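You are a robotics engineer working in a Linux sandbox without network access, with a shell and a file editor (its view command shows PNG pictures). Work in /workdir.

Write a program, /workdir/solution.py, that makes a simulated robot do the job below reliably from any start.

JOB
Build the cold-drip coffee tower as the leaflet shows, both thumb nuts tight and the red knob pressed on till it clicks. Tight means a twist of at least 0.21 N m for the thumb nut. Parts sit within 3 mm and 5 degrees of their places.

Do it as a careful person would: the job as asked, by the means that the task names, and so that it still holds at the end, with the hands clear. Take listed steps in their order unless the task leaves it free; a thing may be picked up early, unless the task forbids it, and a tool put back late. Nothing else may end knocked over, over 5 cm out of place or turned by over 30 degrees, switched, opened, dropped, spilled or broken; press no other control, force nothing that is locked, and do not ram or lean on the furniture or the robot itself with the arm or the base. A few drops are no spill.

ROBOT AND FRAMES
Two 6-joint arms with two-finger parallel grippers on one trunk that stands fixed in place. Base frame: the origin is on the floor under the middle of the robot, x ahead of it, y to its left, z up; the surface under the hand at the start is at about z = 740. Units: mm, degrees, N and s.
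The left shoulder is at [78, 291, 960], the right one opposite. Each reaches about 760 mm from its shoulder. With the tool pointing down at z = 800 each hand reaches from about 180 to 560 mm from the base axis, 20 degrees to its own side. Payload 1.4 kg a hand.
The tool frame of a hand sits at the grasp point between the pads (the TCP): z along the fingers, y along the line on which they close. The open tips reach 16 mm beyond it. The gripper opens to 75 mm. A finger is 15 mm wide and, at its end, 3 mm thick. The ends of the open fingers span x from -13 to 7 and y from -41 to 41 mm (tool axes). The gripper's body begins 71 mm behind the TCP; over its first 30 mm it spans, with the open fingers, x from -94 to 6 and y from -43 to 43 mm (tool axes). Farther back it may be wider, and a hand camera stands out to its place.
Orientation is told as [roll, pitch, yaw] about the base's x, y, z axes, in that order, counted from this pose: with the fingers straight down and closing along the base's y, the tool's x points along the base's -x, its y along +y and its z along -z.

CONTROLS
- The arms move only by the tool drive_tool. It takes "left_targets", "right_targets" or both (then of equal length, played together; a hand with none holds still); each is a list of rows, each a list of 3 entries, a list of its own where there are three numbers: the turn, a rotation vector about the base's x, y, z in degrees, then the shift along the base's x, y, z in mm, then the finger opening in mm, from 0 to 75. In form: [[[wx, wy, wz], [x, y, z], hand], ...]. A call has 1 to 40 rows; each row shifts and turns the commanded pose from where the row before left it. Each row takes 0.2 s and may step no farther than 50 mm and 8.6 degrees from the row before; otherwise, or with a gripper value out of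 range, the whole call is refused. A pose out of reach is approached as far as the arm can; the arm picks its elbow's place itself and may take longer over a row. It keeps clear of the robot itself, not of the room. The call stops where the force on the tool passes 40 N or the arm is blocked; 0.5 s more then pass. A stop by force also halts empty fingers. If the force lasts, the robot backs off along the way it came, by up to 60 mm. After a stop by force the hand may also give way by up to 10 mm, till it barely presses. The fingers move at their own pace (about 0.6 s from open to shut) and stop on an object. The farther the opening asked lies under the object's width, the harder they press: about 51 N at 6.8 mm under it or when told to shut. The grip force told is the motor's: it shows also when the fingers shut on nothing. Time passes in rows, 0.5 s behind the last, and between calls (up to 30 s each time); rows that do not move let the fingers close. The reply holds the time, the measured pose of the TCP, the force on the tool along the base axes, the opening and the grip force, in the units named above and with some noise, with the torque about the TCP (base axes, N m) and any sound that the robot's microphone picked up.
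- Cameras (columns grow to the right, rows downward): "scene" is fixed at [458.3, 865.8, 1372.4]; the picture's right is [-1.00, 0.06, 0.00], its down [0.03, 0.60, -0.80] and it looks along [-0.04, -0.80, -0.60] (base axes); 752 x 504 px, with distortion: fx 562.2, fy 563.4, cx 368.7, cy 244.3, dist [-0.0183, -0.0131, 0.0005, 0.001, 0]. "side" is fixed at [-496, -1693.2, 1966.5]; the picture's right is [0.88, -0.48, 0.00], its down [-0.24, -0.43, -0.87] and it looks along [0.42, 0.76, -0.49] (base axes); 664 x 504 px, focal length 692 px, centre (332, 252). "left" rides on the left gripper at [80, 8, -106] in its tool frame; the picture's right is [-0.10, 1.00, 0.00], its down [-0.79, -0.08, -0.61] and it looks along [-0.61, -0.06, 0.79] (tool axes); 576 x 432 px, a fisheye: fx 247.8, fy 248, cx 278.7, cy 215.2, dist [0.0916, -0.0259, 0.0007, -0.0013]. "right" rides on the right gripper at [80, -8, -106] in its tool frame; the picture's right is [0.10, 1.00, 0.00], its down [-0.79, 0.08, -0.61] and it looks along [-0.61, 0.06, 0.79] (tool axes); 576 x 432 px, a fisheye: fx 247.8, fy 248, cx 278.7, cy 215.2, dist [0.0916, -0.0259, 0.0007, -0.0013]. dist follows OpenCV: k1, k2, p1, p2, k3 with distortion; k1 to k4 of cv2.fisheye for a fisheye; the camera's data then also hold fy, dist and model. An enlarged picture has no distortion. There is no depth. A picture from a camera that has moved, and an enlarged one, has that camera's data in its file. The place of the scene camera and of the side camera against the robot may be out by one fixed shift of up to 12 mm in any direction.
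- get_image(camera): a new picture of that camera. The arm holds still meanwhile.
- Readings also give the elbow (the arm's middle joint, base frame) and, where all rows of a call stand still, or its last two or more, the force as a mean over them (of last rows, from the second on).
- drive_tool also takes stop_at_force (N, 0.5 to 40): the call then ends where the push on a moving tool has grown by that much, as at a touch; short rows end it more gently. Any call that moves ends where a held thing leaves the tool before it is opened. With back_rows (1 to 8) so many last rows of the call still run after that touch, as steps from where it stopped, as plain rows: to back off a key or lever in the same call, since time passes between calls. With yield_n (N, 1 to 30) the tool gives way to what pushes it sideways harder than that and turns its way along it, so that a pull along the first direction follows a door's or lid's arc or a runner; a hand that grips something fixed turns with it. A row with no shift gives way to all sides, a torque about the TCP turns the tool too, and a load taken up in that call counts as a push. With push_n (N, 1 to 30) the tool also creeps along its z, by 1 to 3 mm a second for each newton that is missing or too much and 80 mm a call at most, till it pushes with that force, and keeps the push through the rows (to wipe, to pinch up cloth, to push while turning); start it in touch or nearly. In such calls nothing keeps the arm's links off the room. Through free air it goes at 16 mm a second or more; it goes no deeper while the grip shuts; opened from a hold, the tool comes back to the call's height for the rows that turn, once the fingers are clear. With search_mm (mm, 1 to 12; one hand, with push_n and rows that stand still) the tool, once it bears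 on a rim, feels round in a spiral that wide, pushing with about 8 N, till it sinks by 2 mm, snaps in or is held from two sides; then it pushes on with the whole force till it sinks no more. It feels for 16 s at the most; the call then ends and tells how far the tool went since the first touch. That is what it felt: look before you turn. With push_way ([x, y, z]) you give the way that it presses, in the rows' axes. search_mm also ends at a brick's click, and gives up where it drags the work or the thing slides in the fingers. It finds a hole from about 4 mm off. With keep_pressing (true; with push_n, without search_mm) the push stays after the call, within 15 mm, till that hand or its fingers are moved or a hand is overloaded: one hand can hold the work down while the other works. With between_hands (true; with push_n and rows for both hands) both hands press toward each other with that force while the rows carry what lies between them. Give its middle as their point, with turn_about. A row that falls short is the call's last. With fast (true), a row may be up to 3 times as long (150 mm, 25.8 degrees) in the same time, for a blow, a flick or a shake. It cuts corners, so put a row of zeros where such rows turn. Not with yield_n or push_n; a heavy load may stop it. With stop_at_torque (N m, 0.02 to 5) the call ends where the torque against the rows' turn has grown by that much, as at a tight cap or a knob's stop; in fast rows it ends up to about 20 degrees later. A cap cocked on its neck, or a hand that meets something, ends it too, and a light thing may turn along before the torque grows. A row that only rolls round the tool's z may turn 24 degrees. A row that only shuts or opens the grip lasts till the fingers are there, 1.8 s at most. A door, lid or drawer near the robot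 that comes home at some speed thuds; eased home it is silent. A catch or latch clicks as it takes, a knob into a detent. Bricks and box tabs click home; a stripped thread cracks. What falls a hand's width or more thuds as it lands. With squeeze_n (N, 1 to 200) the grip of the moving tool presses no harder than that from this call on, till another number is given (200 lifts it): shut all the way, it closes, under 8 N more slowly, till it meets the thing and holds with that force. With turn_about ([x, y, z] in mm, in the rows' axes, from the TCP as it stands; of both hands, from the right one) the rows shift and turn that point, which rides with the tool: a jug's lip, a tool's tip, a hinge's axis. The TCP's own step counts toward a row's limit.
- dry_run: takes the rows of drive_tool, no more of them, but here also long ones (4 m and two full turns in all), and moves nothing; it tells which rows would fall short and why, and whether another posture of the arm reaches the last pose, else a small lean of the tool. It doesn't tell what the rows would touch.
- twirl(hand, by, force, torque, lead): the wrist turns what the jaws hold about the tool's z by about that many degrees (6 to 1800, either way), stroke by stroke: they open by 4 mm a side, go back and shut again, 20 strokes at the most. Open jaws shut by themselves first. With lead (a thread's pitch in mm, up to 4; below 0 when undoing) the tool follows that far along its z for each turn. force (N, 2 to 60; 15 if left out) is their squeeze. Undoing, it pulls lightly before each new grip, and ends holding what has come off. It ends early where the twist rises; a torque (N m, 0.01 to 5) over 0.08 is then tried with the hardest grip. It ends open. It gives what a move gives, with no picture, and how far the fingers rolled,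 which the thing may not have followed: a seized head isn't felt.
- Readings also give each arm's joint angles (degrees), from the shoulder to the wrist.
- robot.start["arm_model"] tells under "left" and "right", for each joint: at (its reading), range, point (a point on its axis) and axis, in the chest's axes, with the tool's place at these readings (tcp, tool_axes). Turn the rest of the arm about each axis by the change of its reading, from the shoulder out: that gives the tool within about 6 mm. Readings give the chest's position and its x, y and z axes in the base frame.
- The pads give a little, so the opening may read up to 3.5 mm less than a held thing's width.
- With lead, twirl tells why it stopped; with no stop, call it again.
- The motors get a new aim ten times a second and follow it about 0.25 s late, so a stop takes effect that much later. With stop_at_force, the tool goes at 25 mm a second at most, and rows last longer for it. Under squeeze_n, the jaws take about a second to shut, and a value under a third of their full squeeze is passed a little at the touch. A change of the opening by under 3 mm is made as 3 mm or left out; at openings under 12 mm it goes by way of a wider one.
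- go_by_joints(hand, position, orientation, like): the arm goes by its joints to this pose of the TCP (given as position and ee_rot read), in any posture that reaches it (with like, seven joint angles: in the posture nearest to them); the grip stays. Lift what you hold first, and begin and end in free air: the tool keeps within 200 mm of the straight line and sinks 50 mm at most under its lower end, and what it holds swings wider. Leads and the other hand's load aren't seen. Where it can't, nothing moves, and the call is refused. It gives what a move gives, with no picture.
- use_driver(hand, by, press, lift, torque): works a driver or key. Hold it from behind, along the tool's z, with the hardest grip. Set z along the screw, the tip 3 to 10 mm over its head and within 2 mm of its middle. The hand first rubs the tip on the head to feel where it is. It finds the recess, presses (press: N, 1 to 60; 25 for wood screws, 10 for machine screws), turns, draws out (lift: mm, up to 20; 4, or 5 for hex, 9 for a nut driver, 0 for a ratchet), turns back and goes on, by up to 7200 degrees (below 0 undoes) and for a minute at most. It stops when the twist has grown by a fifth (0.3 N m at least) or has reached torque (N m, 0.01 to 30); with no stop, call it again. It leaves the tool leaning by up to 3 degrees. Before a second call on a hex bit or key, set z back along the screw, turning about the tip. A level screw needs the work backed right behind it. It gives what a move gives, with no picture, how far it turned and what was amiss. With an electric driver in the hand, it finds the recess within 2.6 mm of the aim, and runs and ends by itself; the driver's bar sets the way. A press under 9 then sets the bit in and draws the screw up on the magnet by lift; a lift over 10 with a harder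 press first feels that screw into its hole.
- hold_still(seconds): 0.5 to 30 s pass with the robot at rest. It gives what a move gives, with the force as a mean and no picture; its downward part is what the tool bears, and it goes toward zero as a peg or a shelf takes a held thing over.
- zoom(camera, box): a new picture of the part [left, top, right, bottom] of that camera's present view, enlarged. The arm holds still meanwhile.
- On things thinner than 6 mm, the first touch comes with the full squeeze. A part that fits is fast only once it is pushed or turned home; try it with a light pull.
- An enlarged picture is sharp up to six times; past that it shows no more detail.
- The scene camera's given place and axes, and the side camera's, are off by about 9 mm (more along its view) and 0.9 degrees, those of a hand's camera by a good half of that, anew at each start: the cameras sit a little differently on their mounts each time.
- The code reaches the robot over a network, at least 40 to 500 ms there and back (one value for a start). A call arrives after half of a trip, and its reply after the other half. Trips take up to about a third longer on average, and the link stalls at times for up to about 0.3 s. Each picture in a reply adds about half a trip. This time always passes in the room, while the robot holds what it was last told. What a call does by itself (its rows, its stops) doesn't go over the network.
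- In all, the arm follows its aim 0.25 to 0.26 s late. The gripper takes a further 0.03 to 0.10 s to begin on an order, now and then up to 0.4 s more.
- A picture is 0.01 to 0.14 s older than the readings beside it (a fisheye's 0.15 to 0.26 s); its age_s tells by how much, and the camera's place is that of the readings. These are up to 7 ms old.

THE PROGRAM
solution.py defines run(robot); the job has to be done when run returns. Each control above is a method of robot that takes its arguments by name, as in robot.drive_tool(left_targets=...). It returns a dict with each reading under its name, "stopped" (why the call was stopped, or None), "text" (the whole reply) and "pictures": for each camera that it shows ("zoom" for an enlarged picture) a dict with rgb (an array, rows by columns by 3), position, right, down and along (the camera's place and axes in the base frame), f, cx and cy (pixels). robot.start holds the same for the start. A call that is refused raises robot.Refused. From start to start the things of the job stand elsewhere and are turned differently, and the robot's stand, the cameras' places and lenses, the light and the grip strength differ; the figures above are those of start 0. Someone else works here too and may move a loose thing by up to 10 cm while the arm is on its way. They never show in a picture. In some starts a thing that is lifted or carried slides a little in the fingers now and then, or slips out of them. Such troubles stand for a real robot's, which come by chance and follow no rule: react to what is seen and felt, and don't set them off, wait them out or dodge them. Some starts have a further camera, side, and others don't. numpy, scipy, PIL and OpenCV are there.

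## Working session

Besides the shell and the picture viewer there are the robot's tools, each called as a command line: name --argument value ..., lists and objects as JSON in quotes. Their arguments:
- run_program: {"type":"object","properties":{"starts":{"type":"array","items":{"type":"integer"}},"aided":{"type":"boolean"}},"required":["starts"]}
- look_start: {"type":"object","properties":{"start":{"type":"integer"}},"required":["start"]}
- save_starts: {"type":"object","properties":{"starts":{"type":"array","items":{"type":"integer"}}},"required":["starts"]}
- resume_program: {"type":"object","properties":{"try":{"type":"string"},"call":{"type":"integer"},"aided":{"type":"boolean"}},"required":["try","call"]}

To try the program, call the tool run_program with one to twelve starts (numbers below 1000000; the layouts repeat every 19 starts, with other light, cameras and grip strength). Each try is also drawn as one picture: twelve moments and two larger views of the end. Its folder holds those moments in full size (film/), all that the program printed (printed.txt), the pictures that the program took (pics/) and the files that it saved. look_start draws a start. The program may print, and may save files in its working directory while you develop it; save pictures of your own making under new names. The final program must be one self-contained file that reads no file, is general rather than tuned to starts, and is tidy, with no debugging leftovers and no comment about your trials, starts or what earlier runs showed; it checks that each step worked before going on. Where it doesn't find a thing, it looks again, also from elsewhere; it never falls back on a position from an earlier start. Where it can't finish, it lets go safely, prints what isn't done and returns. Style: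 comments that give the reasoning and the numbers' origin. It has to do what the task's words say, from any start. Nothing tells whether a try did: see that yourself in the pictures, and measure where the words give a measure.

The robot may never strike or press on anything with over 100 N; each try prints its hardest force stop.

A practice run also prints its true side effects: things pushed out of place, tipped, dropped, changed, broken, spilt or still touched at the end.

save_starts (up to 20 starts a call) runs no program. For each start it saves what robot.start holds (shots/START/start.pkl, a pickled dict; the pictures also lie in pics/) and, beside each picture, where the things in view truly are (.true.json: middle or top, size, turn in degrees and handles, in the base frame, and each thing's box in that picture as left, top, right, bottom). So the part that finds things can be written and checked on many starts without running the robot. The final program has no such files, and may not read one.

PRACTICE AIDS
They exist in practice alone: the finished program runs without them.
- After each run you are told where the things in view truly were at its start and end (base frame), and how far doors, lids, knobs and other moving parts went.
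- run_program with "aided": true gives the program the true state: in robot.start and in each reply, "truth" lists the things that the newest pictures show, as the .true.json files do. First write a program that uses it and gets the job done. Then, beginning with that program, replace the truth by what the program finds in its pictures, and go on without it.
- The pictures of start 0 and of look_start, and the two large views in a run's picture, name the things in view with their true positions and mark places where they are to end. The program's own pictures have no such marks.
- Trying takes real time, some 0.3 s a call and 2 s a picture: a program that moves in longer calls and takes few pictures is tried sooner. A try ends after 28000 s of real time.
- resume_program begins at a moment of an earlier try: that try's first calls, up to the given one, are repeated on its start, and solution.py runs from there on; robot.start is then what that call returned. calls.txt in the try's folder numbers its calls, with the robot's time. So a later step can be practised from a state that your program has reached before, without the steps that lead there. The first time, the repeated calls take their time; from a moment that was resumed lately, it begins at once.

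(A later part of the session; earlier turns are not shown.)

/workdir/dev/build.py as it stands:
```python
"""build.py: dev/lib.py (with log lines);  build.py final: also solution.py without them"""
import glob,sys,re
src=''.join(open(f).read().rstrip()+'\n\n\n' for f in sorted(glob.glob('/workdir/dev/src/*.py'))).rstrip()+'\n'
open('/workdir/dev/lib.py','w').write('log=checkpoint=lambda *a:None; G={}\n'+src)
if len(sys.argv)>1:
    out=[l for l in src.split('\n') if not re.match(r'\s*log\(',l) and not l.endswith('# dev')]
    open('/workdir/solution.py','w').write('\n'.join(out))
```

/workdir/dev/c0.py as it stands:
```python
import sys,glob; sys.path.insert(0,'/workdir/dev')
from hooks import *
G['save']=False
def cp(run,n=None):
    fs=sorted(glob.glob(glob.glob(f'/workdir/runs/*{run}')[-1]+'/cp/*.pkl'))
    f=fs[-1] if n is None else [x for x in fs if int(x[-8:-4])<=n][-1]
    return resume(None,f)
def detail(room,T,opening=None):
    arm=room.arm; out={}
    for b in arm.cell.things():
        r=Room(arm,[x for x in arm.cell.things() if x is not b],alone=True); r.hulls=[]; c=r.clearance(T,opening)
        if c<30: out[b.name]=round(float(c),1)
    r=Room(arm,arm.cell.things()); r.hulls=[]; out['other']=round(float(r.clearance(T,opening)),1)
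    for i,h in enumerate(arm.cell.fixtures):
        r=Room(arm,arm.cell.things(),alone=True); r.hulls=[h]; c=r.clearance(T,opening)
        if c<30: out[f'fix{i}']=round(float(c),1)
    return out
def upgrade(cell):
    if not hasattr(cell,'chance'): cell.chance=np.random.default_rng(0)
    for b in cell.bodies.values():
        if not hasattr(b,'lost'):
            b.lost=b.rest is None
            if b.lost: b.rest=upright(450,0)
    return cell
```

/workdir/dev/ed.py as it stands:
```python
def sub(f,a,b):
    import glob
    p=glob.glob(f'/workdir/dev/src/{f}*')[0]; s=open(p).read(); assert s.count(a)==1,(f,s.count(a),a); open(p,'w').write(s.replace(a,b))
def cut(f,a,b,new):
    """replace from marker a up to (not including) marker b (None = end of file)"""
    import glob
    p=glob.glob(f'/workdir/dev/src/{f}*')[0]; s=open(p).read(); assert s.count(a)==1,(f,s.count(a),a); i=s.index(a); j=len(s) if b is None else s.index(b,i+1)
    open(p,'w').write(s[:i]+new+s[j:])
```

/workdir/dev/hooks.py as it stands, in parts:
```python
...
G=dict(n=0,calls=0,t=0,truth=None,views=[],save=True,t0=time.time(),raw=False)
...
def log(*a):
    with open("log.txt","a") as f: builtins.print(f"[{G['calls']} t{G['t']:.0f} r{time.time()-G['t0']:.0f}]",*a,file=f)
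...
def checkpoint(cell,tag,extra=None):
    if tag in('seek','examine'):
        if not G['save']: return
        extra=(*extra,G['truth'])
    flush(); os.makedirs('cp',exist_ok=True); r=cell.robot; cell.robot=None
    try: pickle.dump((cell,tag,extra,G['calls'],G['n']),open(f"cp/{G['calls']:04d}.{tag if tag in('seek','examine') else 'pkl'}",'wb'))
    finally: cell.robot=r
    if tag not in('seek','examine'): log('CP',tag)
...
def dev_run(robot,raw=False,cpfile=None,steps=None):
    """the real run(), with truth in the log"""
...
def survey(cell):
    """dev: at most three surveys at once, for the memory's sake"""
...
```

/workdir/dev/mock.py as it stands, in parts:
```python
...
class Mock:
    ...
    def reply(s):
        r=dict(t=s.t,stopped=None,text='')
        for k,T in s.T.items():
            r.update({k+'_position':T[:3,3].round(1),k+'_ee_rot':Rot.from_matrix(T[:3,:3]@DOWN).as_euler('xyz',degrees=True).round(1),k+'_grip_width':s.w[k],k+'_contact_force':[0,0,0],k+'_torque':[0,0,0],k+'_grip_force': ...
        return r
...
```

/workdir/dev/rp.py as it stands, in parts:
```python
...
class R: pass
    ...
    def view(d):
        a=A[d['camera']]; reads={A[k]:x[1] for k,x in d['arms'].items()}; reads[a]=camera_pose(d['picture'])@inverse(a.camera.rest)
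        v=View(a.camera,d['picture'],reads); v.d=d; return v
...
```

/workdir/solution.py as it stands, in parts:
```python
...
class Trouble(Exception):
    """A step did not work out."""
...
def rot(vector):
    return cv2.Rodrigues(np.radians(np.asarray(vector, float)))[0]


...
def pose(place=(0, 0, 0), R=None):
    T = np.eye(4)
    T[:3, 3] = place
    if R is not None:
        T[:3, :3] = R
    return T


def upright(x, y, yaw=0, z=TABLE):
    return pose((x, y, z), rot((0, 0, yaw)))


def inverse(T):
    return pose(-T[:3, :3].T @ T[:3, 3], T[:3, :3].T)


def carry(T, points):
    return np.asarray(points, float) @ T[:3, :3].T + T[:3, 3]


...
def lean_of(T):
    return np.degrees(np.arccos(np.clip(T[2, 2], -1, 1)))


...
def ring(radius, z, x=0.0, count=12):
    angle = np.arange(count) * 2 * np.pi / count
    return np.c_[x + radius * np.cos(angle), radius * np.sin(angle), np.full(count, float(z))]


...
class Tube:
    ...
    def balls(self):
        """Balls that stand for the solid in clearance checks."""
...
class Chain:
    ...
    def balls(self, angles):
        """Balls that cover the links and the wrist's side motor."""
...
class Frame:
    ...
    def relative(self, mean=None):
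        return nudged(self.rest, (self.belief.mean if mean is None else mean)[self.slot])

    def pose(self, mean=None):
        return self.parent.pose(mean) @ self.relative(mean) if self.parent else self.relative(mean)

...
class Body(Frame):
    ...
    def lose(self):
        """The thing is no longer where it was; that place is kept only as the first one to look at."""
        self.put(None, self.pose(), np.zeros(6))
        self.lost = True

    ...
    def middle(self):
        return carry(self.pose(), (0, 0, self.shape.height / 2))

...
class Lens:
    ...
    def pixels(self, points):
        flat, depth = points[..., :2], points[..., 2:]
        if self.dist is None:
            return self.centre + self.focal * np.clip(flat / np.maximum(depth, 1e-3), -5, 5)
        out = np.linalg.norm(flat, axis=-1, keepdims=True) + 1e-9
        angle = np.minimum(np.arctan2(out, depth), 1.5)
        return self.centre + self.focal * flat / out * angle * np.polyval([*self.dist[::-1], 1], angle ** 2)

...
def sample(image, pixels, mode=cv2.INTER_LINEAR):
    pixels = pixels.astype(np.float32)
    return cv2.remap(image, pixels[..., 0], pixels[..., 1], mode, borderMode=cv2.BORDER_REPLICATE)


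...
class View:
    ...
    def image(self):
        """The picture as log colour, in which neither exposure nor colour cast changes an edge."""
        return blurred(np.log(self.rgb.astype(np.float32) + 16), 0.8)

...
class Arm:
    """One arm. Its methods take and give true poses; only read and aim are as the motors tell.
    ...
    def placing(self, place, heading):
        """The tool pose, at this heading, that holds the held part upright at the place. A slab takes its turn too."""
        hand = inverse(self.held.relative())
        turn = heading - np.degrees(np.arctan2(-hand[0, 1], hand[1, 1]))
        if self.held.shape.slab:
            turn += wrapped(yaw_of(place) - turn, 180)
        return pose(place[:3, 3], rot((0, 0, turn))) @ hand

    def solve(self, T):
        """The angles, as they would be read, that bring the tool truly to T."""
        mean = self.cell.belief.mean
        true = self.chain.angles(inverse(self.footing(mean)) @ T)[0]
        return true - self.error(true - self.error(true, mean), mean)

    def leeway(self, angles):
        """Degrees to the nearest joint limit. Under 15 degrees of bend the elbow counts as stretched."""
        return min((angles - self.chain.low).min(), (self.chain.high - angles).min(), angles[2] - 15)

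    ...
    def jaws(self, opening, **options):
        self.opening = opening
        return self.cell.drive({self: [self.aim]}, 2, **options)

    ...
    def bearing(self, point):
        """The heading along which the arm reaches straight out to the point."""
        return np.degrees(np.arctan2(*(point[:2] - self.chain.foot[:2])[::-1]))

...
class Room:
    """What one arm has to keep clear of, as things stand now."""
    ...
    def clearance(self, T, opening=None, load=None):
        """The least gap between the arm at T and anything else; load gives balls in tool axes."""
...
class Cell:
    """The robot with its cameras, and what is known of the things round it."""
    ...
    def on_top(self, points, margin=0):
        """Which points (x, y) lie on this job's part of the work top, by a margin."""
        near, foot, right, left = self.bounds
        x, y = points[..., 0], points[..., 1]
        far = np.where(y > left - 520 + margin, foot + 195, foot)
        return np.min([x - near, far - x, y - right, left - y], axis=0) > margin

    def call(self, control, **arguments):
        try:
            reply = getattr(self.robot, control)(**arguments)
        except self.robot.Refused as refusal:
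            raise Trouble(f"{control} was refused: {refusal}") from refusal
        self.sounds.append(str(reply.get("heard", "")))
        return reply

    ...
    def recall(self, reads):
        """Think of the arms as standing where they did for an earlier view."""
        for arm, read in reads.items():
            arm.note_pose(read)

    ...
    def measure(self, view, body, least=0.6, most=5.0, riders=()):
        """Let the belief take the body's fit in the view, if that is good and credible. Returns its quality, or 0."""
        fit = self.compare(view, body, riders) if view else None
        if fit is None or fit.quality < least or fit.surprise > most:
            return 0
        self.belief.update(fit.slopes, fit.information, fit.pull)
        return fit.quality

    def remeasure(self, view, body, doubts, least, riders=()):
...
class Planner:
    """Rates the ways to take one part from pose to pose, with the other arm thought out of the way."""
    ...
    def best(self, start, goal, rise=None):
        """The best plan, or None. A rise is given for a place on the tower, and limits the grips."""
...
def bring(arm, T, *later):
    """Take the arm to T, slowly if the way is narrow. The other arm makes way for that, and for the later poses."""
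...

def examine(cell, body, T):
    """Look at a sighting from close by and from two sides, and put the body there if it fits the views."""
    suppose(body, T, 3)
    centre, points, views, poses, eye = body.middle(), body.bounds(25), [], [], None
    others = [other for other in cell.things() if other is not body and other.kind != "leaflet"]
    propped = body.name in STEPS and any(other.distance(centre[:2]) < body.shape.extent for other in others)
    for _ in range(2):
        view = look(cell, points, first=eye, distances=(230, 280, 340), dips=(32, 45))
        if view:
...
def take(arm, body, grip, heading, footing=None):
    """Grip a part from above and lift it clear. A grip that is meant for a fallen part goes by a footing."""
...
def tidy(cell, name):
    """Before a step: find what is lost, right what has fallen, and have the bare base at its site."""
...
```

```bash
cd /workdir; cat runs/054_start1013/printed.txt | head -40; ls runs/054_start1013 | head; ls runs/054_start1013/pics | tail -60 | tr '\n' ' '; sed -n 1,62p dev/src/50_arm.py; sed -n 75,200p dev/src/50_arm.py
```

```text
Beginning the step again after a mishap: the long spacer slipped out of the fingers.
Beginning the step again after a mishap: the carafe slipped out of the fingers.
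Beginning the step again after a mishap: the cup slipped out of the fingers.
Beginning the step again after a mishap: the valve slipped out of the fingers.
Beginning the step again after a mishap: the valve slipped out of the fingers.
Beginning the step again after a mishap: the left arm was stopped on its way: stopped in row 18 (left hand): the held thing left the tool; the commanded pose is now the measured one.
Beginning the step again after a mishap: the fingers did not close well on the valve.
Beginning the step again after a mishap: the valve is out of reach.
Beginning the step again after a mishap: the valve is out of reach.
Beginning the step again after a mishap: the valve is out of reach.
Stopped: the valve is out of reach. Not done: valve, lid, knob.
calls.txt
film
film.png
pics
printed.txt
solution.py
874_zoom.json 874_zoom.png 875_zoom.json 875_zoom.png 882_zoom.json 882_zoom.png 883_zoom.json 883_zoom.png 889_zoom.json 889_zoom.png 890_zoom.json 890_zoom.png 896_zoom.json 896_zoom.png 897_zoom.json 897_zoom.png 903_zoom.json 903_zoom.png 904_zoom.json 904_zoom.png 910_zoom.json 910_zoom.png 911_zoom.json 911_zoom.png 918_zoom.json 918_zoom.png 919_zoom.json 919_zoom.png 926_zoom.json 926_zoom.png 927_zoom.json 927_zoom.png 935_zoom.json 935_zoom.png 936_zoom.json 936_zoom.png 941_zoom.json 941_zoom.png 942_zoom.json 942_zoom.png 948_zoom.json 948_zoom.png 949_zoom.json 949_zoom.png 955_zoom.json 955_zoom.png 956_zoom.json 956_zoom.png 961_zoom.json 961_zoom.png 962_zoom.json 962_zoom.png 977_zoom.json 977_zoom.png 978_zoom.json 978_zoom.png 992_zoom.json 992_zoom.png 993_zoom.json 993_zoom.png # ---------------------------------------------------------------------------
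# The arms
# ---------------------------------------------------------------------------

class Arm:
    """One arm. Its methods take and give true poses; only read and aim are as the motors tell.

    The true joint angles differ from the read ones by an offset, a part that grows with
    the angle (sag), and play that changes as the joint moves; and the arm's foot sits
    shifted and leaning. The belief holds all four.
    """

    MIDDLE = np.array([0, 10, 100, 40, 0, 0])               # angles of a usual working posture
    SAG = np.array([0, 0.25, 0, -0.25, -0.4, 0])            # degrees per radian that gravity adds, as measured
    PLAY = np.array([0.15, 0.15, 0.15, 0.3, 0.3, 0.3])      # what the other errors leave unexplained

    def __init__(self, cell, side):
        start, belief = cell.robot.start, cell.belief
        self.cell, self.side, self.sign = cell, side, 1 if side == "left" else -1
        self.chain = Chain(start["arm_model"][side], start["chest position"])
        self.offset, self.sag = belief.add([0.8, 1, 0.8, 2.5, 2.5, 3.5]), belief.add([0.25] * 6)
        self.play, self.mount = belief.add(self.PLAY), belief.add([9, 4, 2.5, 0.4, 1.2])
        self.angles = self.chain.angles(self.chain.start)[0]
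        self.note(start)
        self.aim, self.opening, self.held, self.grip = self.read, OPEN, None, None
        self.camera = Camera(self, start["pictures"][side])
        self.fingers = Frame(belief)
        self.fingers.put(self, np.eye(4), [0.1, 0.1, 0.1, 0.05, 0.05, 0.05])

    def note(self, reply):
        roll, pitch, yaw = reply[self.side + "_ee_rot"]
        R = rot((0, 0, yaw)) @ rot((0, pitch, 0)) @ rot((roll, 0, 0)) @ DOWN
        self.note_pose(pose(reply[self.side + "_position"], R))
        self.width, self.twist = reply[self.side + "_grip_width"], reply[self.side + "_torque"][2]
        self.force = np.array(reply.get(self.side + "_mean force", reply[self.side + "_contact_force"]))

    def note_pose(self, read):
        angles = self.chain.angles(read)[0]
        self.cell.belief.fade(self.play, np.exp(-np.abs(angles - self.angles) / 15), self.PLAY)
        self.read, self.angles = read, angles

    def error(self, angles, mean):
        return mean[self.offset] + mean[self.play] + (self.SAG + mean[self.sag]) * np.radians(angles - self.MIDDLE)

    def footing(self, mean):
        """Where the mount's errors carry the arm as a whole."""
        return nudged(pose(self.chain.foot), np.r_[mean[self.mount], 0]) @ pose(-self.chain.foot)

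    def tool(self, angles, mean=None):
        mean = self.cell.belief.mean if mean is None else mean
        return self.footing(mean) @ self.chain.tool(angles + self.error(angles, mean))

    def pose(self, mean=None):
        return self.tool(self.angles, mean)

    def slots(self):
        return np.r_[self.offset, self.sag, self.play, self.mount]

    def doubt(self, shift, turn):
        """The tool may be off by more than its play explains: the shift by the arm, the turn by the wrist."""
        self.cell.belief.loosen(self.play, np.repeat([shift / 8, turn / 2], 3))

    def solve(self, T):
        """The angles, as they would be read, that bring the tool truly to T."""
        mean = self.cell.belief.mean
        true = self.chain.angles(inverse(self.footing(mean)) @ T)[0]
        return true - self.error(true - self.error(true, mean), mean)

    def leeway(self, angles):
        """Degrees to the nearest joint limit. Under 15 degrees of bend the elbow counts as stretched."""
        return min((angles - self.chain.low).min(), (self.chain.high - angles).min(), angles[2] - 15)

    def rows(self, path):
        """Rows that take the aim through these read poses."""
        rows = []
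        for T in path:
            turn, shift = rotvec(T[:3, :3] @ self.aim[:3, :3].T), T[:3, 3] - self.aim[:3, 3]
            rows.append([turn.tolist(), shift.tolist(), float(self.opening)])
            self.aim = T
        return rows

    def line(self, T, step=25):
        """Read poses on the straight way from the aim to the true pose T."""
        return between(self.aim, self.chain.tool(self.solve(T)), step, 6)

    def go(self, T, step=25, rest=2, **options):
        return self.cell.drive({self: self.line(T, step)}, rest, **options)

    def trust(self):
        """Count further moves from where the tool is, which takes out the soft joints' droop."""
        self.aim = self.read

    def settle(self, T, within=1.5, tries=3):
        """Bring the tool to T in free air. Friction leaves each try about a millimetre off. Returns the mm left."""
        for _ in range(tries):
            if max(gap(self.pose(), T)) < within:
                break
            self.trust()
            self.go(T)
        return gap(self.pose(), T)[0]

    def aside(self, shift, point):
        """The aim that shifts a point, given in tool axes, by the first three joints alone.

        The wrist sticks over its first 0.6 degrees, which would spoil a small move by 2 mm.
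        """
        angles, steps = self.chain.angles(self.aim)[0], np.eye(6)[:3]
        slopes = [carry(self.chain.tool(angles + step), point) - carry(self.aim, point) for step in 0.01 * steps]
        return self.chain.tool(angles + 0.01 * np.linalg.solve(np.transpose(slopes), shift) @ steps)

    def nudge(self, shift, point=None, **options):
        """Shift the TCP, or another point that rides with the tool, by a few millimetres."""
        point = np.zeros(3) if point is None else carry(inverse(self.pose()), point)
        return self.cell.drive({self: between(self.aim, self.aside(shift, point), 3, 6)}, **options)

    def wriggle(self, shift, point, sway, turn):
        """Make a nudge slowly, while the point sways by so many mm and the tool turns to and fro about it.

        The three swings have different periods, so that they meet in ever new ways, and all end together.
        """
        point, up, path = carry(inverse(self.pose()), point), self.pose()[2, :3], []
        for row in range(1, 37):
            x, y, yaw = np.sin(2 * np.pi * row / np.array([9, 12, 6])) * (sway, sway, turn)
            T = self.aside(np.sqrt(row / 36) * shift + (x, y, 0), point)
            path.append(T @ pose(point, rot(yaw * up)) @ pose(-point))
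        return self.cell.drive({self: path})

    def jaws(self, opening, **options):
        self.opening = opening
        return self.cell.drive({self: [self.aim]}, 2, **options)

    def vantage(self, target, heading, dip, distance):
        """The tool pose from which the hand's camera looks at the target along this heading and dip.

        The sight line runs 18 degrees off the tool's z, clear of the fingertips at 33.
        """
        R = attitude(heading, 72 - dip)
        eye = target - distance * rot((0, 0, heading)) @ rot((0, dip, 0))[:, 0]
        return pose(eye - R @ self.camera.relative()[:3, 3], R)

    def bearing(self, point):
        """The heading along which the arm reaches straight out to the point."""
        return np.degrees(np.arctan2(*(point[:2] - self.chain.foot[:2])[::-1]))

    def balls(self, T=None, opening=None):
        """Hand and links as the other arm has to avoid them, with a margin for both arms' errors."""
        T = self.pose() if T is None else T
        hand = hand_balls(self.opening if opening is None else opening)
        return np.vstack([carry_balls(T, hand), self.chain.balls(self.chain.angles(T)[0])]) + (0, 0, 0, 12)
```

```bash
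cd /workdir; sed -n '1015,1085p' runs/054_start1013/calls.txt | cut -c1-260; cat dev/hooks.py
```

```text
1015 2031.1 s drive_tool
1016 2032.4 s drive_tool
1017 2032.6 s zoom
1018 2034.0 s drive_tool
1019 2035.3 s drive_tool
1020 2037.6 s drive_tool
1021 2037.8 s zoom
1022 2039.2 s drive_tool
1023 2040.9 s drive_tool
1024 2042.4 s drive_tool
1025 2043.7 s drive_tool
1026 2045.8 s drive_tool
1027 2047.7 s drive_tool
1028 2053.8 s drive_tool
1029 2054.0 s zoom
1030 2061.4 s drive_tool
1031 2061.6 s zoom
1032 2063.2 s drive_tool
1033 2070.6 s drive_tool
1034 2071.9 s drive_tool
1035 2072.0 s zoom
1036 2073.5 s drive_tool
1037 2078.4 s drive_tool
1038 2078.6 s zoom
1039 2080.1 s drive_tool
1040 2081.8 s drive_tool
1041 2083.1 s drive_tool
1042 2084.2 s drive_tool
1043 2088.6 s drive_tool
1044 2094.8 s drive_tool
1045 2100.1 s drive_tool
1046 2105.1 s drive_tool
1047 2105.2 s zoom
1048 2110.6 s drive_tool
1049 2114.3 s drive_tool
1050 2114.5 s zoom
1051 2119.7 s drive_tool
1052 2119.9 s zoom
1053 2125.2 s drive_tool
1054 2125.4 s zoom
1055 2130.5 s drive_tool
1056 2130.7 s zoom
1057 2148.4 s drive_tool
1058 2149.9 s drive_tool
1059 2150.1 s zoom
1060 2151.5 s drive_tool
1061 2153.7 s drive_tool
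1062 2153.9 s zoom
1063 2155.4 s drive_tool
1064 2156.7 s drive_tool
1065 2158.4 s drive_tool
1066 2159.8 s drive_tool
1067 2161.8 s drive_tool
1068 2163.2 s drive_tool
1069 2164.7 s drive_tool
1070 2169.5 s drive_tool
1071 2169.6 s zoom
1072 2176.0 s drive_tool
1073 2181.5 s drive_tool
1074 2181.6 s zoom
1075 2189.6 s drive_tool
1076 2189.7 s zoom
1077 2225.9 s drive_tool
"""dev-only instrumentation"""
import lib, pickle, os, time, json, builtins
from lib import *
np.set_printoptions(precision=2,suppress=True,linewidth=200,legacy="1.25")
G=dict(n=0,calls=0,t=0,truth=None,views=[],save=True,t0=time.time(),raw=False)
class Wrap:
    def __init__(s,robot): s._r=robot; s.start=robot.start; s.Refused=robot.Refused; G['truth']=robot.start.get('truth')
    def __getattr__(s,k):
        f=getattr(s._r,k)
        def g(**kw):
            r=f(**kw); G['calls']+=1; G['t']=r.get('t',G['t']); G['last']=r
            if r.get('truth'): G['truth']=r['truth']
            if r.get('stopped'): log('STOPPED',k,r['stopped'])
            for key in r:
                if 'sound' in key or 'hear' in key:
                    if r[key]: log('SOUND',key,r[key])
            if 'short' in r.get('text','') and k=='drive_tool': log('SHORT',r['text'][-300:])
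            return r
        return g
def log(*a):
    with open("log.txt","a") as f: builtins.print(f"[{G['calls']} t{G['t']:.0f} r{time.time()-G['t0']:.0f}]",*a,file=f)
lib.log=log; lib.G=G
_vi=View.__init__
def vi(s,camera,picture,reads):
    _vi(s,camera,picture,reads); flush(); s.picture=picture; G['n']+=1; s.n=G['n']; s.marks=[]; s.notes=[]; G['view']=s; s.call=G['calls']
View.__init__=vi
def flush():
    v=G.pop('view',None)
    if v is None or not G['save']: return
    os.makedirs('v',exist_ok=True)
    im=(255*(v.picture['rgb']/255.)**.7).astype(np.uint8)
    for px,col in v.marks:
        for u,c in zip(px,col):
            if np.abs(u).max()<3000: cv2.circle(im,(int(u[0]*8),int(u[1]*8)),6,c,-1,cv2.LINE_AA,3)
    if v.camera.parent: im=im[::-1,::-1].copy()
    for i,t in enumerate([f'{v.n} c{v.call} {v.camera.parent.side}']+v.notes): cv2.putText(im,t,(4,16+16*i),0,.5,(255,255,0),1,cv2.LINE_AA)
    cv2.imwrite(f'v/{v.n:03d}.jpg',im[:,:,::-1],[1,88])
    if G['raw'] and hasattr(v,'snap'): pickle.dump(dict(picture=v.picture,**v.snap),open(f'v/{v.n:03d}.pkl','wb'))
def snap(v,cell):
    v.snap=dict(camera=v.camera.parent.side,pose=v.camera.pose(),mount=v.camera.relative(),rest=v.camera.rest,truth=G['truth'],
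            bodies={n:b.pose() for n,b in cell.bodies.items() if not b.lost},arms={a.side:(a.pose(),a.read,a.width) for a in cell.arms},tag=G.get('tag'))
_fit=View.fit
def fit(s,T,cov,points,ways,*a,**k):
    f=_fit(s,T,cov,points,ways,*a,**k)
    tw=np.linalg.solve(f[0]+np.linalg.inv(cov+1e-6*np.eye(6)),f[1])
    px,n,sl=s.draw(nudged(T,tw),points,ways); off,sure=s.nearest_edges(px,n,1.)
    s.marks.append((px,[(0,255,0) if w>.5 else (255,0,255) for w in sure])); G['tw']=tw; G['np']=len(points); G['rms']=np.sqrt((sure*off**2).sum()/(sure.sum()+1e-6)); G['fit']=f
    return f
View.fit=fit
_m=Cell.measure
def measure(s,view,body,*a,**k):
    G['cell']=s; G['fit']=None
    r=_m(s,view,body,*a,**k)
    f=G['fit']
    if view and G['raw']: snap(view,s)
    if f is not None:
        t=f"{getattr(body,'name','fingers')} {'ok' if r else 'BAD'} q{f[2]:.2f} s{f[3]:.1f} n{G['np']} d{G['tw'][:3].round(1)} {G['tw'][3:].round(1)}"
        view.notes.append(t)
        if G.get('verbose',1): log('  v',view.n,view.camera.parent.side[0].upper(),t)
    return r
Cell.measure=measure
NAMES={'dripper base':'base','long spacer':'long','short spacer':'short','walnut shelf':'shelf','coffee carafe':'carafe','filter cup':'cup','mesh filter':'mesh','shower disc':'disc','seat collar':'collar','water reservoir':'reservoir','valve rod':'valve','reservoir lid':'lid','thumb nut':'nut','red knob':'knob'}
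def truth_bodies(truth):
    out={}
    for t in truth:
        k=NAMES.get(t['name'])
        if k is None: continue
        n=k if k not in('long','short','shelf','nut') else f"{k} {1+sum(x.split()[0]==k for x in out)}"
        out[n]=t
    return out
def put_truth(cell,only=None,sig=1.0):
    for n,t in truth_bodies(G['truth']).items():
        if only and n not in only: continue
        b=cell.bodies[n]; c=t['centre']; z=TABLE+(10 if b.kind in('long','short','valve') else 0)
        b.put(None,upright(c[0],c[1],t['yaw'],z),[sig,sig,.2,.1,.1,sig])
def truth_errors(cell,truth):
    """per body: distance to nearest truth of its kind after a best rigid alignment"""
    P=[];Q=[];N=[]
    for b in cell.things():
        c=[t for t in truth if NAMES.get(t['name'])==b.kind]
        if c:
            p=b.middle(); t=min(c,key=lambda t:np.linalg.norm(p-t['centre'])); P.append(p[:2]);Q.append(t['centre'][:2]);N.append(b.name)
    P,Q=np.array(P),np.array(Q,float); k=np.linalg.norm(P-Q,axis=1)<35
    a,b=P[k]-P[k].mean(0),Q[k]-Q[k].mean(0); th=np.degrees(np.arctan2((a[:,0]*b[:,1]-a[:,1]*b[:,0]).sum(),(a*b).sum()))
    E=np.linalg.norm((P-P[k].mean(0))@rot((0,0,th))[:2,:2].T+Q[k].mean(0)-Q,axis=1)
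    return f'shift{(Q[k]-P[k]).mean(0).round(1)} turn{th:.1f} '+' '.join(f'{n}:{e:.1f}' for n,e in zip(N,E))
def tinfo(kind):
    return [(t['centre'],t['yaw'],t['tilt']) for t in (G['truth'] or []) if NAMES.get(t['name'])==kind]
def checkpoint(cell,tag,extra=None):
    if tag in('seek','examine'):
        if not G['save']: return
        extra=(*extra,G['truth'])
    flush(); os.makedirs('cp',exist_ok=True); r=cell.robot; cell.robot=None
    try: pickle.dump((cell,tag,extra,G['calls'],G['n']),open(f"cp/{G['calls']:04d}.{tag if tag in('seek','examine') else 'pkl'}",'wb'))
    finally: cell.robot=r
    if tag not in('seek','examine'): log('CP',tag)
lib.checkpoint=checkpoint
def resume(robot,path):
    cell,tag,extra,G['calls'],G['n']=pickle.load(open(path,'rb')); cell.robot=robot; G['cell']=cell
    for b in cell.bodies.values(): b.shape=SHAPES[b.kind]
    return cell,tag,extra
def dev_steps(cell,names,tries=1):
    import traceback
    for name in names:
        for i in range(tries):
            checkpoint(cell,name)
            try:
                if name=='base':
                    if not at_site(cell): move_base(cell)
                else: mount(cell,name)
                log('DONE',name,cell.bodies[name].middle(),'truth',tinfo(name.split()[0]),'base',tinfo('base')); break
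            except Trouble as e:
                log('TROUBLE',name,e)
                if i==tries-1 or any(a.held for a in cell.arms): checkpoint(cell,'trouble'); return

def dev_run(robot,raw=False,cpfile=None,steps=None):
    """the real run(), with truth in the log"""
    robot=Wrap(robot); G['verbose']=0; G['raw']=raw
    _log=log
    def lg(*a):
        if a and a[0] in('DONE','SLIP','TROUBLE','found'):
            k=str(a[1]).split()[0]; a=a+('truth',tinfo(k),'base',tinfo('base'))
            G['verbose']=1
        _log(*a)
        if a and a[0]=='DONE' and G.get('truth') and G.get('cell'):
            c=G['cell']; off=[]
            for b in c.things():
                t=[x for x in G['truth'] if NAMES.get(x['name'])==b.kind]
                if t and b.kind!='nut':
                    d=min(np.linalg.norm(b.middle()-x['centre']) for x in t)
                    if d>25: off.append((b.name,round(d)))
            tl=[(x['name'],x['tilt']) for x in G['truth'] if x['tilt']>3]
            if off or tl: _log('STALE',off,tl)
    lib.log=lg
    try:
        if cpfile:
            cell,tag,_=resume(robot,cpfile); G['verbose']=1; names=list(STEPS)
            for n in (steps or names[names.index(tag):]): carry_out(cell,n); lg('DONE',n)
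        else: lib.run(robot)
    finally:
        flush(); import resource; u=resource.getrusage(0); _log('USAGE cpu',round(u.ru_utime+u.ru_stime),'MB',u.ru_maxrss//1024)

_survey=lib.survey
def survey(cell):
    """dev: at most three surveys at once, for the memory's sake"""
    import fcntl,gc,ctypes,select
    while True:
        for i in range(3):
            f=open(f'/tmp/survey{i}.lock','w')
            try: fcntl.flock(f,fcntl.LOCK_EX|fcntl.LOCK_NB); break
            except OSError: f.close(); f=None
        if f: break
        select.select([],[],[],2)
    try: _survey(cell)
    finally:
        flush(); gc.collect(); ctypes.CDLL('libc.so.6').malloc_trim(0); f.close()
lib.survey=survey
```

```bash
cd /workdir; grep -n '"valve"' dev/src/*.py | cut -c1-220; grep -n "def tint" -A8 dev/src/*.py; grep -n "def image" -A8 dev/src/40_vision.py; grep -n "def sample" -A8 dev/src/*.py; grep -n "def ring" -A6 dev/src/*.py; cat dev/lastpics.py; python3 dev/lastpics.py 054_start1013 1047-1076 2>&1 | tail -3
```

```text
dev/src/20_shapes.py:106:RACK_SLOTS = {"valve": 100, "short 1": 50, "short 2": 0, "long 1": -50, "long 2": -100}
dev/src/20_shapes.py:127:    "valve": Shape(tubes=[(0, 3.8, 0, 97)], circles=[(2.8, 98)], leans=(0, 90)),
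dev/src/20_shapes.py:130:    "rack": Shape(slab=(250, 64, 10), circles=[(11, 35, RACK_SLOTS["valve"])],      # a socket and four pegs
dev/src/20_shapes.py:131:                  tubes=[(5, 11, 10, 35, x) if name == "valve" else (0, 3.5, 10, 30, x)
dev/src/20_shapes.py:158:    "valve": Step(0, 202, [("reservoir", 276), ("reservoir", 225)]),
dev/src/20_shapes.py:159:    "lid": Step(0, 269, [("valve", 300), ("reservoir", 276)]),
dev/src/20_shapes.py:160:    "knob": Step(0, 290.2, [("valve", 300)]),
dev/src/45_search.py:22:    "valve": ([], [(1, 40), (1, 80)], (-0.15, -0.17, -0.22), (0.35, 0.1, 0.12)),
dev/src/45_search.py:125:                                       flags=cv2.INTER_NEAREST) for name, slot in RACK_SLOTS.items() if name != "valve")
dev/src/65_survey.py:133:    search = Search([kind for kind in SIGNS if kind not in ("base", "valve")])
dev/src/65_survey.py:146:            if body.kind not in ("leaflet", "rack", "valve"):
dev/src/70_plan.py:51:    "valve": grips((45, 55, 35), 77, (-1, 0, 7), 8),
dev/src/72_looking.py:139:        if body.kind == "valve":        # only its black tip tells which way round it lies
dev/src/75_hands.py:197:    loose = [other for other in cell.things() if other.name in STEPS and other.kind != "valve"
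dev/src/80_tower.py:173:        return self.body.kind != "valve" and (stuck or max(gap(poses[0], planned[0])) > 12)
dev/src/80_tower.py:454:        if arm.held and arm.held.kind != "valve":
dev/src/80_tower.py:465:            if body.fallen() and (body.kind != "valve" or name == "valve"):
dev/src/45_search.py:28:def tint(colour):
dev/src/45_search.py-29-    return np.stack([colour.mean(axis=-1), colour[..., 0] - colour[..., 1], colour[..., 1] - colour[..., 2]], axis=-1)
dev/src/45_search.py-30-
dev/src/45_search.py-31-
dev/src/45_search.py-32-def wood_tint(view):
dev/src/45_search.py-33-    """The tint of the top, which is the one large warm area; or None if it hardly shows."""
dev/src/45_search.py-34-    tints = tint(view.image()[::6, ::6]).reshape(-1, 3)
dev/src/45_search.py-35-    wood = tints[np.abs(tints[:, 1] + tints[:, 2] - 0.55) < 0.27]
dev/src/45_search.py-36-    return np.median(wood, axis=0) if len(wood) > 50 else None
86:    def image(self):
87-        """The picture as log colour, in which neither exposure nor colour cast changes an edge."""
88-        return blurred(np.log(self.rgb.astype(np.float32) + 16), 0.8)
89-
90-    @functools.lru_cache(maxsize=6)
91-    def softened(self, blur):
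92-        return blurred(self.field, blur)
93-
94-    def draw(self, T, points, ways):
dev/src/40_vision.py:54:def sample(image, pixels, mode=cv2.INTER_LINEAR):
dev/src/40_vision.py-55-    pixels = pixels.astype(np.float32)
dev/src/40_vision.py-56-    return cv2.remap(image, pixels[..., 0], pixels[..., 1], mode, borderMode=cv2.BORDER_REPLICATE)
dev/src/40_vision.py-57-
dev/src/40_vision.py-58-
dev/src/40_vision.py-59-def blurred(image, sigma):
dev/src/40_vision.py-60-    return cv2.GaussianBlur(image, (0, 0), sigma)
dev/src/40_vision.py-61-
dev/src/40_vision.py-62-
dev/src/10_geometry.py:107:def ring(radius, z, x=0.0, count=12):
dev/src/10_geometry.py-108-    angle = np.arange(count) * 2 * np.pi / count
dev/src/10_geometry.py-109-    return np.c_[x + radius * np.cos(angle), radius * np.sin(angle), np.full(count, float(z))]
dev/src/10_geometry.py-110-
dev/src/10_geometry.py-111-
dev/src/10_geometry.py-112-def slab_distance(size, T, points):
dev/src/10_geometry.py-113-    """How far points (x, y) lie outside a level rectangle at the pose T."""
import sys,glob,cv2,numpy as np
d=glob.glob(f'/workdir/runs/*{sys.argv[1]}')[-1]; a,b=map(int,sys.argv[2].split('-'))
fs=[(n,f) for n,f in sorted((int(f.split('/')[-1].split('_')[0]),f) for f in glob.glob(d+'/pics/*.png')) if a<=n<=b]
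S=int(sys.argv[3]) if len(sys.argv)>3 else 250; C=1750//S
ims=[]
for n,f in fs:
    im=cv2.resize((255*(cv2.imread(f)/255.)**.7).astype(np.uint8)[::-1,::-1],(S,S),interpolation=cv2.INTER_AREA); cv2.putText(im,str(n),(3,14),0,.5,(0,255,255),1,cv2.LINE_AA); ims.append(im)
ims+=[np.zeros_like(ims[0])]*(-len(ims)%C)
cv2.imwrite('/workdir/pics/m.png',np.vstack([np.hstack(ims[i:i+C]) for i in range(0,len(ims),C)])); print(len(fs))
8
```

```bash
cd /workdir; python3 dev/lastpics.py 054_start1013 1029-1076 430; sed -n 120,132p dev/src/20_shapes.py
```

```text
14
    "mesh": Shape(tubes=[(0, 24, 0, 3), (0, 3, 3, 18), (0, 6.5, 18, 27.5)],
                  circles=[(24, 0.2), (24, 3), (20, 3), (6.5, 18), (6, 28)], leans=(0, 125.5, 180)),
    "disc": cap(24.4, 3),
    "collar": cap(19.2, 15),
    "lid": cap(24.4, 4.6),
    "nut": Shape(tubes=[(4.5, 14, 4, 14), (4.5, 8.6, 0, 4)], circles=[(14, 14), (14, 4), (4.5, 14), (8.6, 0)],
                 underside=[(4.2, 1), (5.2, 0)]),
    "valve": Shape(tubes=[(0, 3.8, 0, 97)], circles=[(2.8, 98)], leans=(0, 90)),
    "knob": Shape(tubes=[(0, 12, 0, 13), (0, 11, 13, 14)], circles=[(12, 0), (12, 13), (11, 14)],
                  underside=[(4.5, 0)]),
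    "rack": Shape(slab=(250, 64, 10), circles=[(11, 35, RACK_SLOTS["valve"])],      # a socket and four pegs
                  tubes=[(5, 11, 10, 35, x) if name == "valve" else (0, 3.5, 10, 30, x)
                         for name, x in RACK_SLOTS.items()]),
```

View /workdir/pics/m.png

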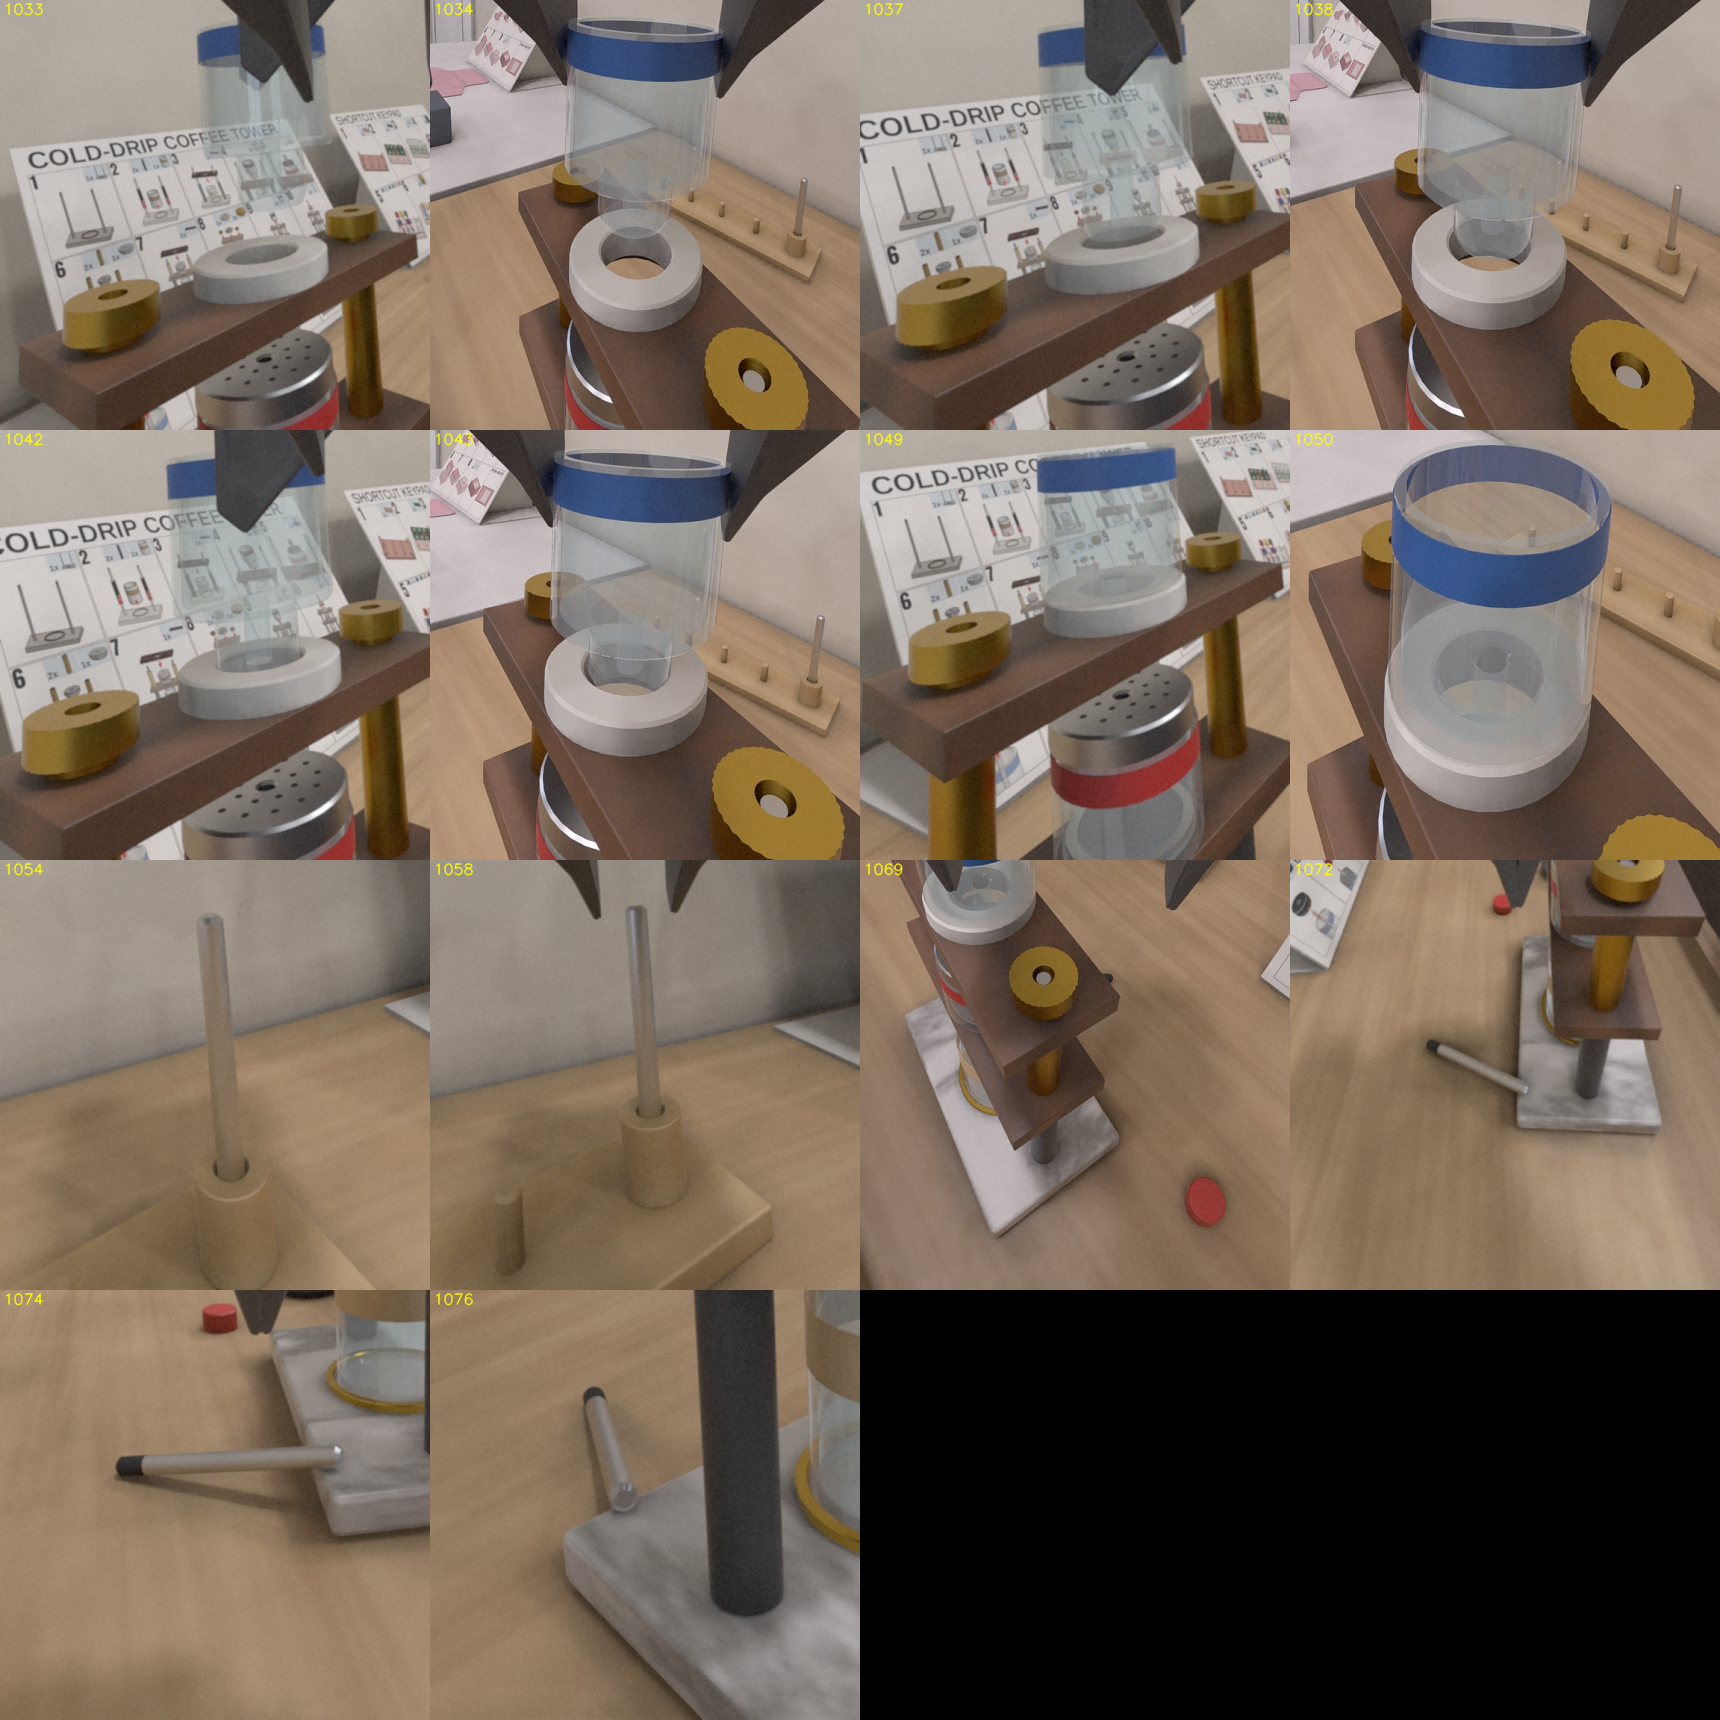

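```bash
cd /workdir/dev; cat > /tmp/e.py <<'E'
from ed import *
sub('72_looking','''def examine(cell, body, T):''','''def lacks_tip(cell, view, rod):
    """Whether the valve rod's black tip should show in the view and does not. Any straight edge passes for its shaft.

    The tip has a third of the shaft's brightness. A quarter less is enough here, as the shaft may lie in shadow.
    """
    cell.recall(view.reads)
    camera = view.camera.pose()
    marks = carry(rod.pose(), np.array([ring(2.5, z) for z in (3, 8, 30, 45, 60, 75, 90)]))
    darkest = sample(view.image(), view.lens.pixels(carry(inverse(camera), marks))).mean(axis=2).min(axis=1)
    hidden = cell.hidden(marks[0], camera[:3, 3], view.camera.parent, rod).mean() > 0.5
    log('tip', hidden, round(float(np.median(darkest[2:]) - darkest[:2].min()), 2))
    return not hidden and np.median(darkest[2:]) - darkest[:2].min() < 0.25


def examine(cell, body, T):''')
sub('72_looking','''            return 0
        count = sum(''','''            return 0
        if body.kind == "valve" and any(lacks_tip(cell, view, body) for view in views):
            return 0
        count = sum(''')
E
PYTHONPATH=. python3 /tmp/e.py; cd ..; python3 dev/build.py
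cat > dev/sol_drop3.py <<'E'
"""practice only: let the valve rod fall, and recover it"""
import sys,os; sys.path.insert(0,'/workdir/dev')
from hooks import *
import hooks
COUNT=3
def drop(cell,rng):
    body=cell.bodies['valve']
    if not any(a.held for a in cell.arms):
        plan=Planner(cell,body).best(body.pose(),body.pose())
        if plan is None: raise Trouble('no plan')
        take(plan.arm,body,plan.grip,plan.take)
    arm=[a for a in cell.arms if a.held][0]; room=Room(arm,[body],alone=True)
    for _ in range(20000):
        x,y,z,heading,tx,ty=rng.uniform((330,-250,790,-60,-12,-12),(540,300,980,60,12,12))
        T=arm.placing(upright(x,y,0,z),arm.bearing(np.array([x,y]))+heading); T=pose((x,y,z),rot((tx,ty,0)))@pose((-x,-y,-z))@T
        if arm.leeway(arm.solve(T))>8 and cell.on_top(np.array([x,y]),130) and room.clearance(T,75,body.balls(body.relative()))>15: break
    else: raise Trouble('no drop place')
    bring(arm,T); log('dropping',body.middle(),lean_of(body.pose()))
    arm.held=None; arm.jaws(min(75,arm.grip.width+12)); body.lose(); cell.call('hold_still',seconds=2)
_ex=lib.examine
def examine(cell,body,T):
    G['ex']=G.get('ex',0)+1
    if G['ex']>7: raise Trouble('test limit')
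    return _ex(cell,body,T)
lib.examine=examine
_seek=lib.seek
def seek(cell,body):
    G['ex']=0; return _seek(cell,body)
lib.seek=seek
_note=Arm.note
def note(s,reply):
    _note(s,reply)
    if getattr(s,'held',None) and G.get('wl'): log('   w',s.side,s.width,reply[s.side+'_grip_force'],s.force)
Arm.note=note
_ho=lib.hand_over
def hand_over(giver):
    G['wl']=1
    try: return _ho(giver)
    finally: G['wl']=0
lib.hand_over=hand_over
def run(robot):
    start=int(os.getcwd().split('start')[-1]); rng=np.random.default_rng(start)
    def job(robot):
        cell=Cell(robot); survey(cell); G['verbose']=1
        cell.site=cell.bodies['base'].pose(); name='valve'
        for _ in range(COUNT):
            try: drop(cell,rng)
            except Trouble as e:
                lib.log('TROUBLE',name,'drop',e)
                if not cell.bodies[name].lost and not any(a.held for a in cell.arms): continue
            for i in range(3):
                checkpoint(cell,name)
                try:
                    tidy(cell,name); lib.log('DONE',name,cell.bodies[name].middle(),[a.side for a in cell.arms if a.held]); break
                except Trouble as e: lib.log('TROUBLE',name,e)
            else:
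                lib.log('TROUBLE',name,'GIVEN UP'); return
    lib.run=job
    dev_run(robot,raw=False)
E
cp dev/sol_drop3.py solution.py; cd dev; PYTHONPATH=.:$PYTHONPATH timeout 300 python3 q28.py 048 2 2>&1 | tail
```

```text
048_start207/cp/0141.examine carafe True [ 394. -139.  746.] 87 [(-0.18, -0.13), (0.18, 0.21)] 
048_start207/cp/0215.examine carafe True [398. -98. 741.] 92 [(0.05, 0.1), (0.0, 0.16)] 
048_start208/cp/0197.examine collar True [ 420. -120.  778.] 51 [(0.02, 0.42), (0.19, 0.42)] 
048_start77/cp/0123.examine long 1 True [349.  -9. 806.] 0 [(-1.12, -0.43), (-0.48, -0.29)] 
048_start78/cp/0063.examine lid True [342.  38. 746.] 88 [(-0.51, -0.33), (-0.27, -0.11)] 
048_start79/cp/0085.examine short 1 True [505. 294. 743.] 90 [(-0.21, 0.29), (-0.2, -0.11)] 
30
```

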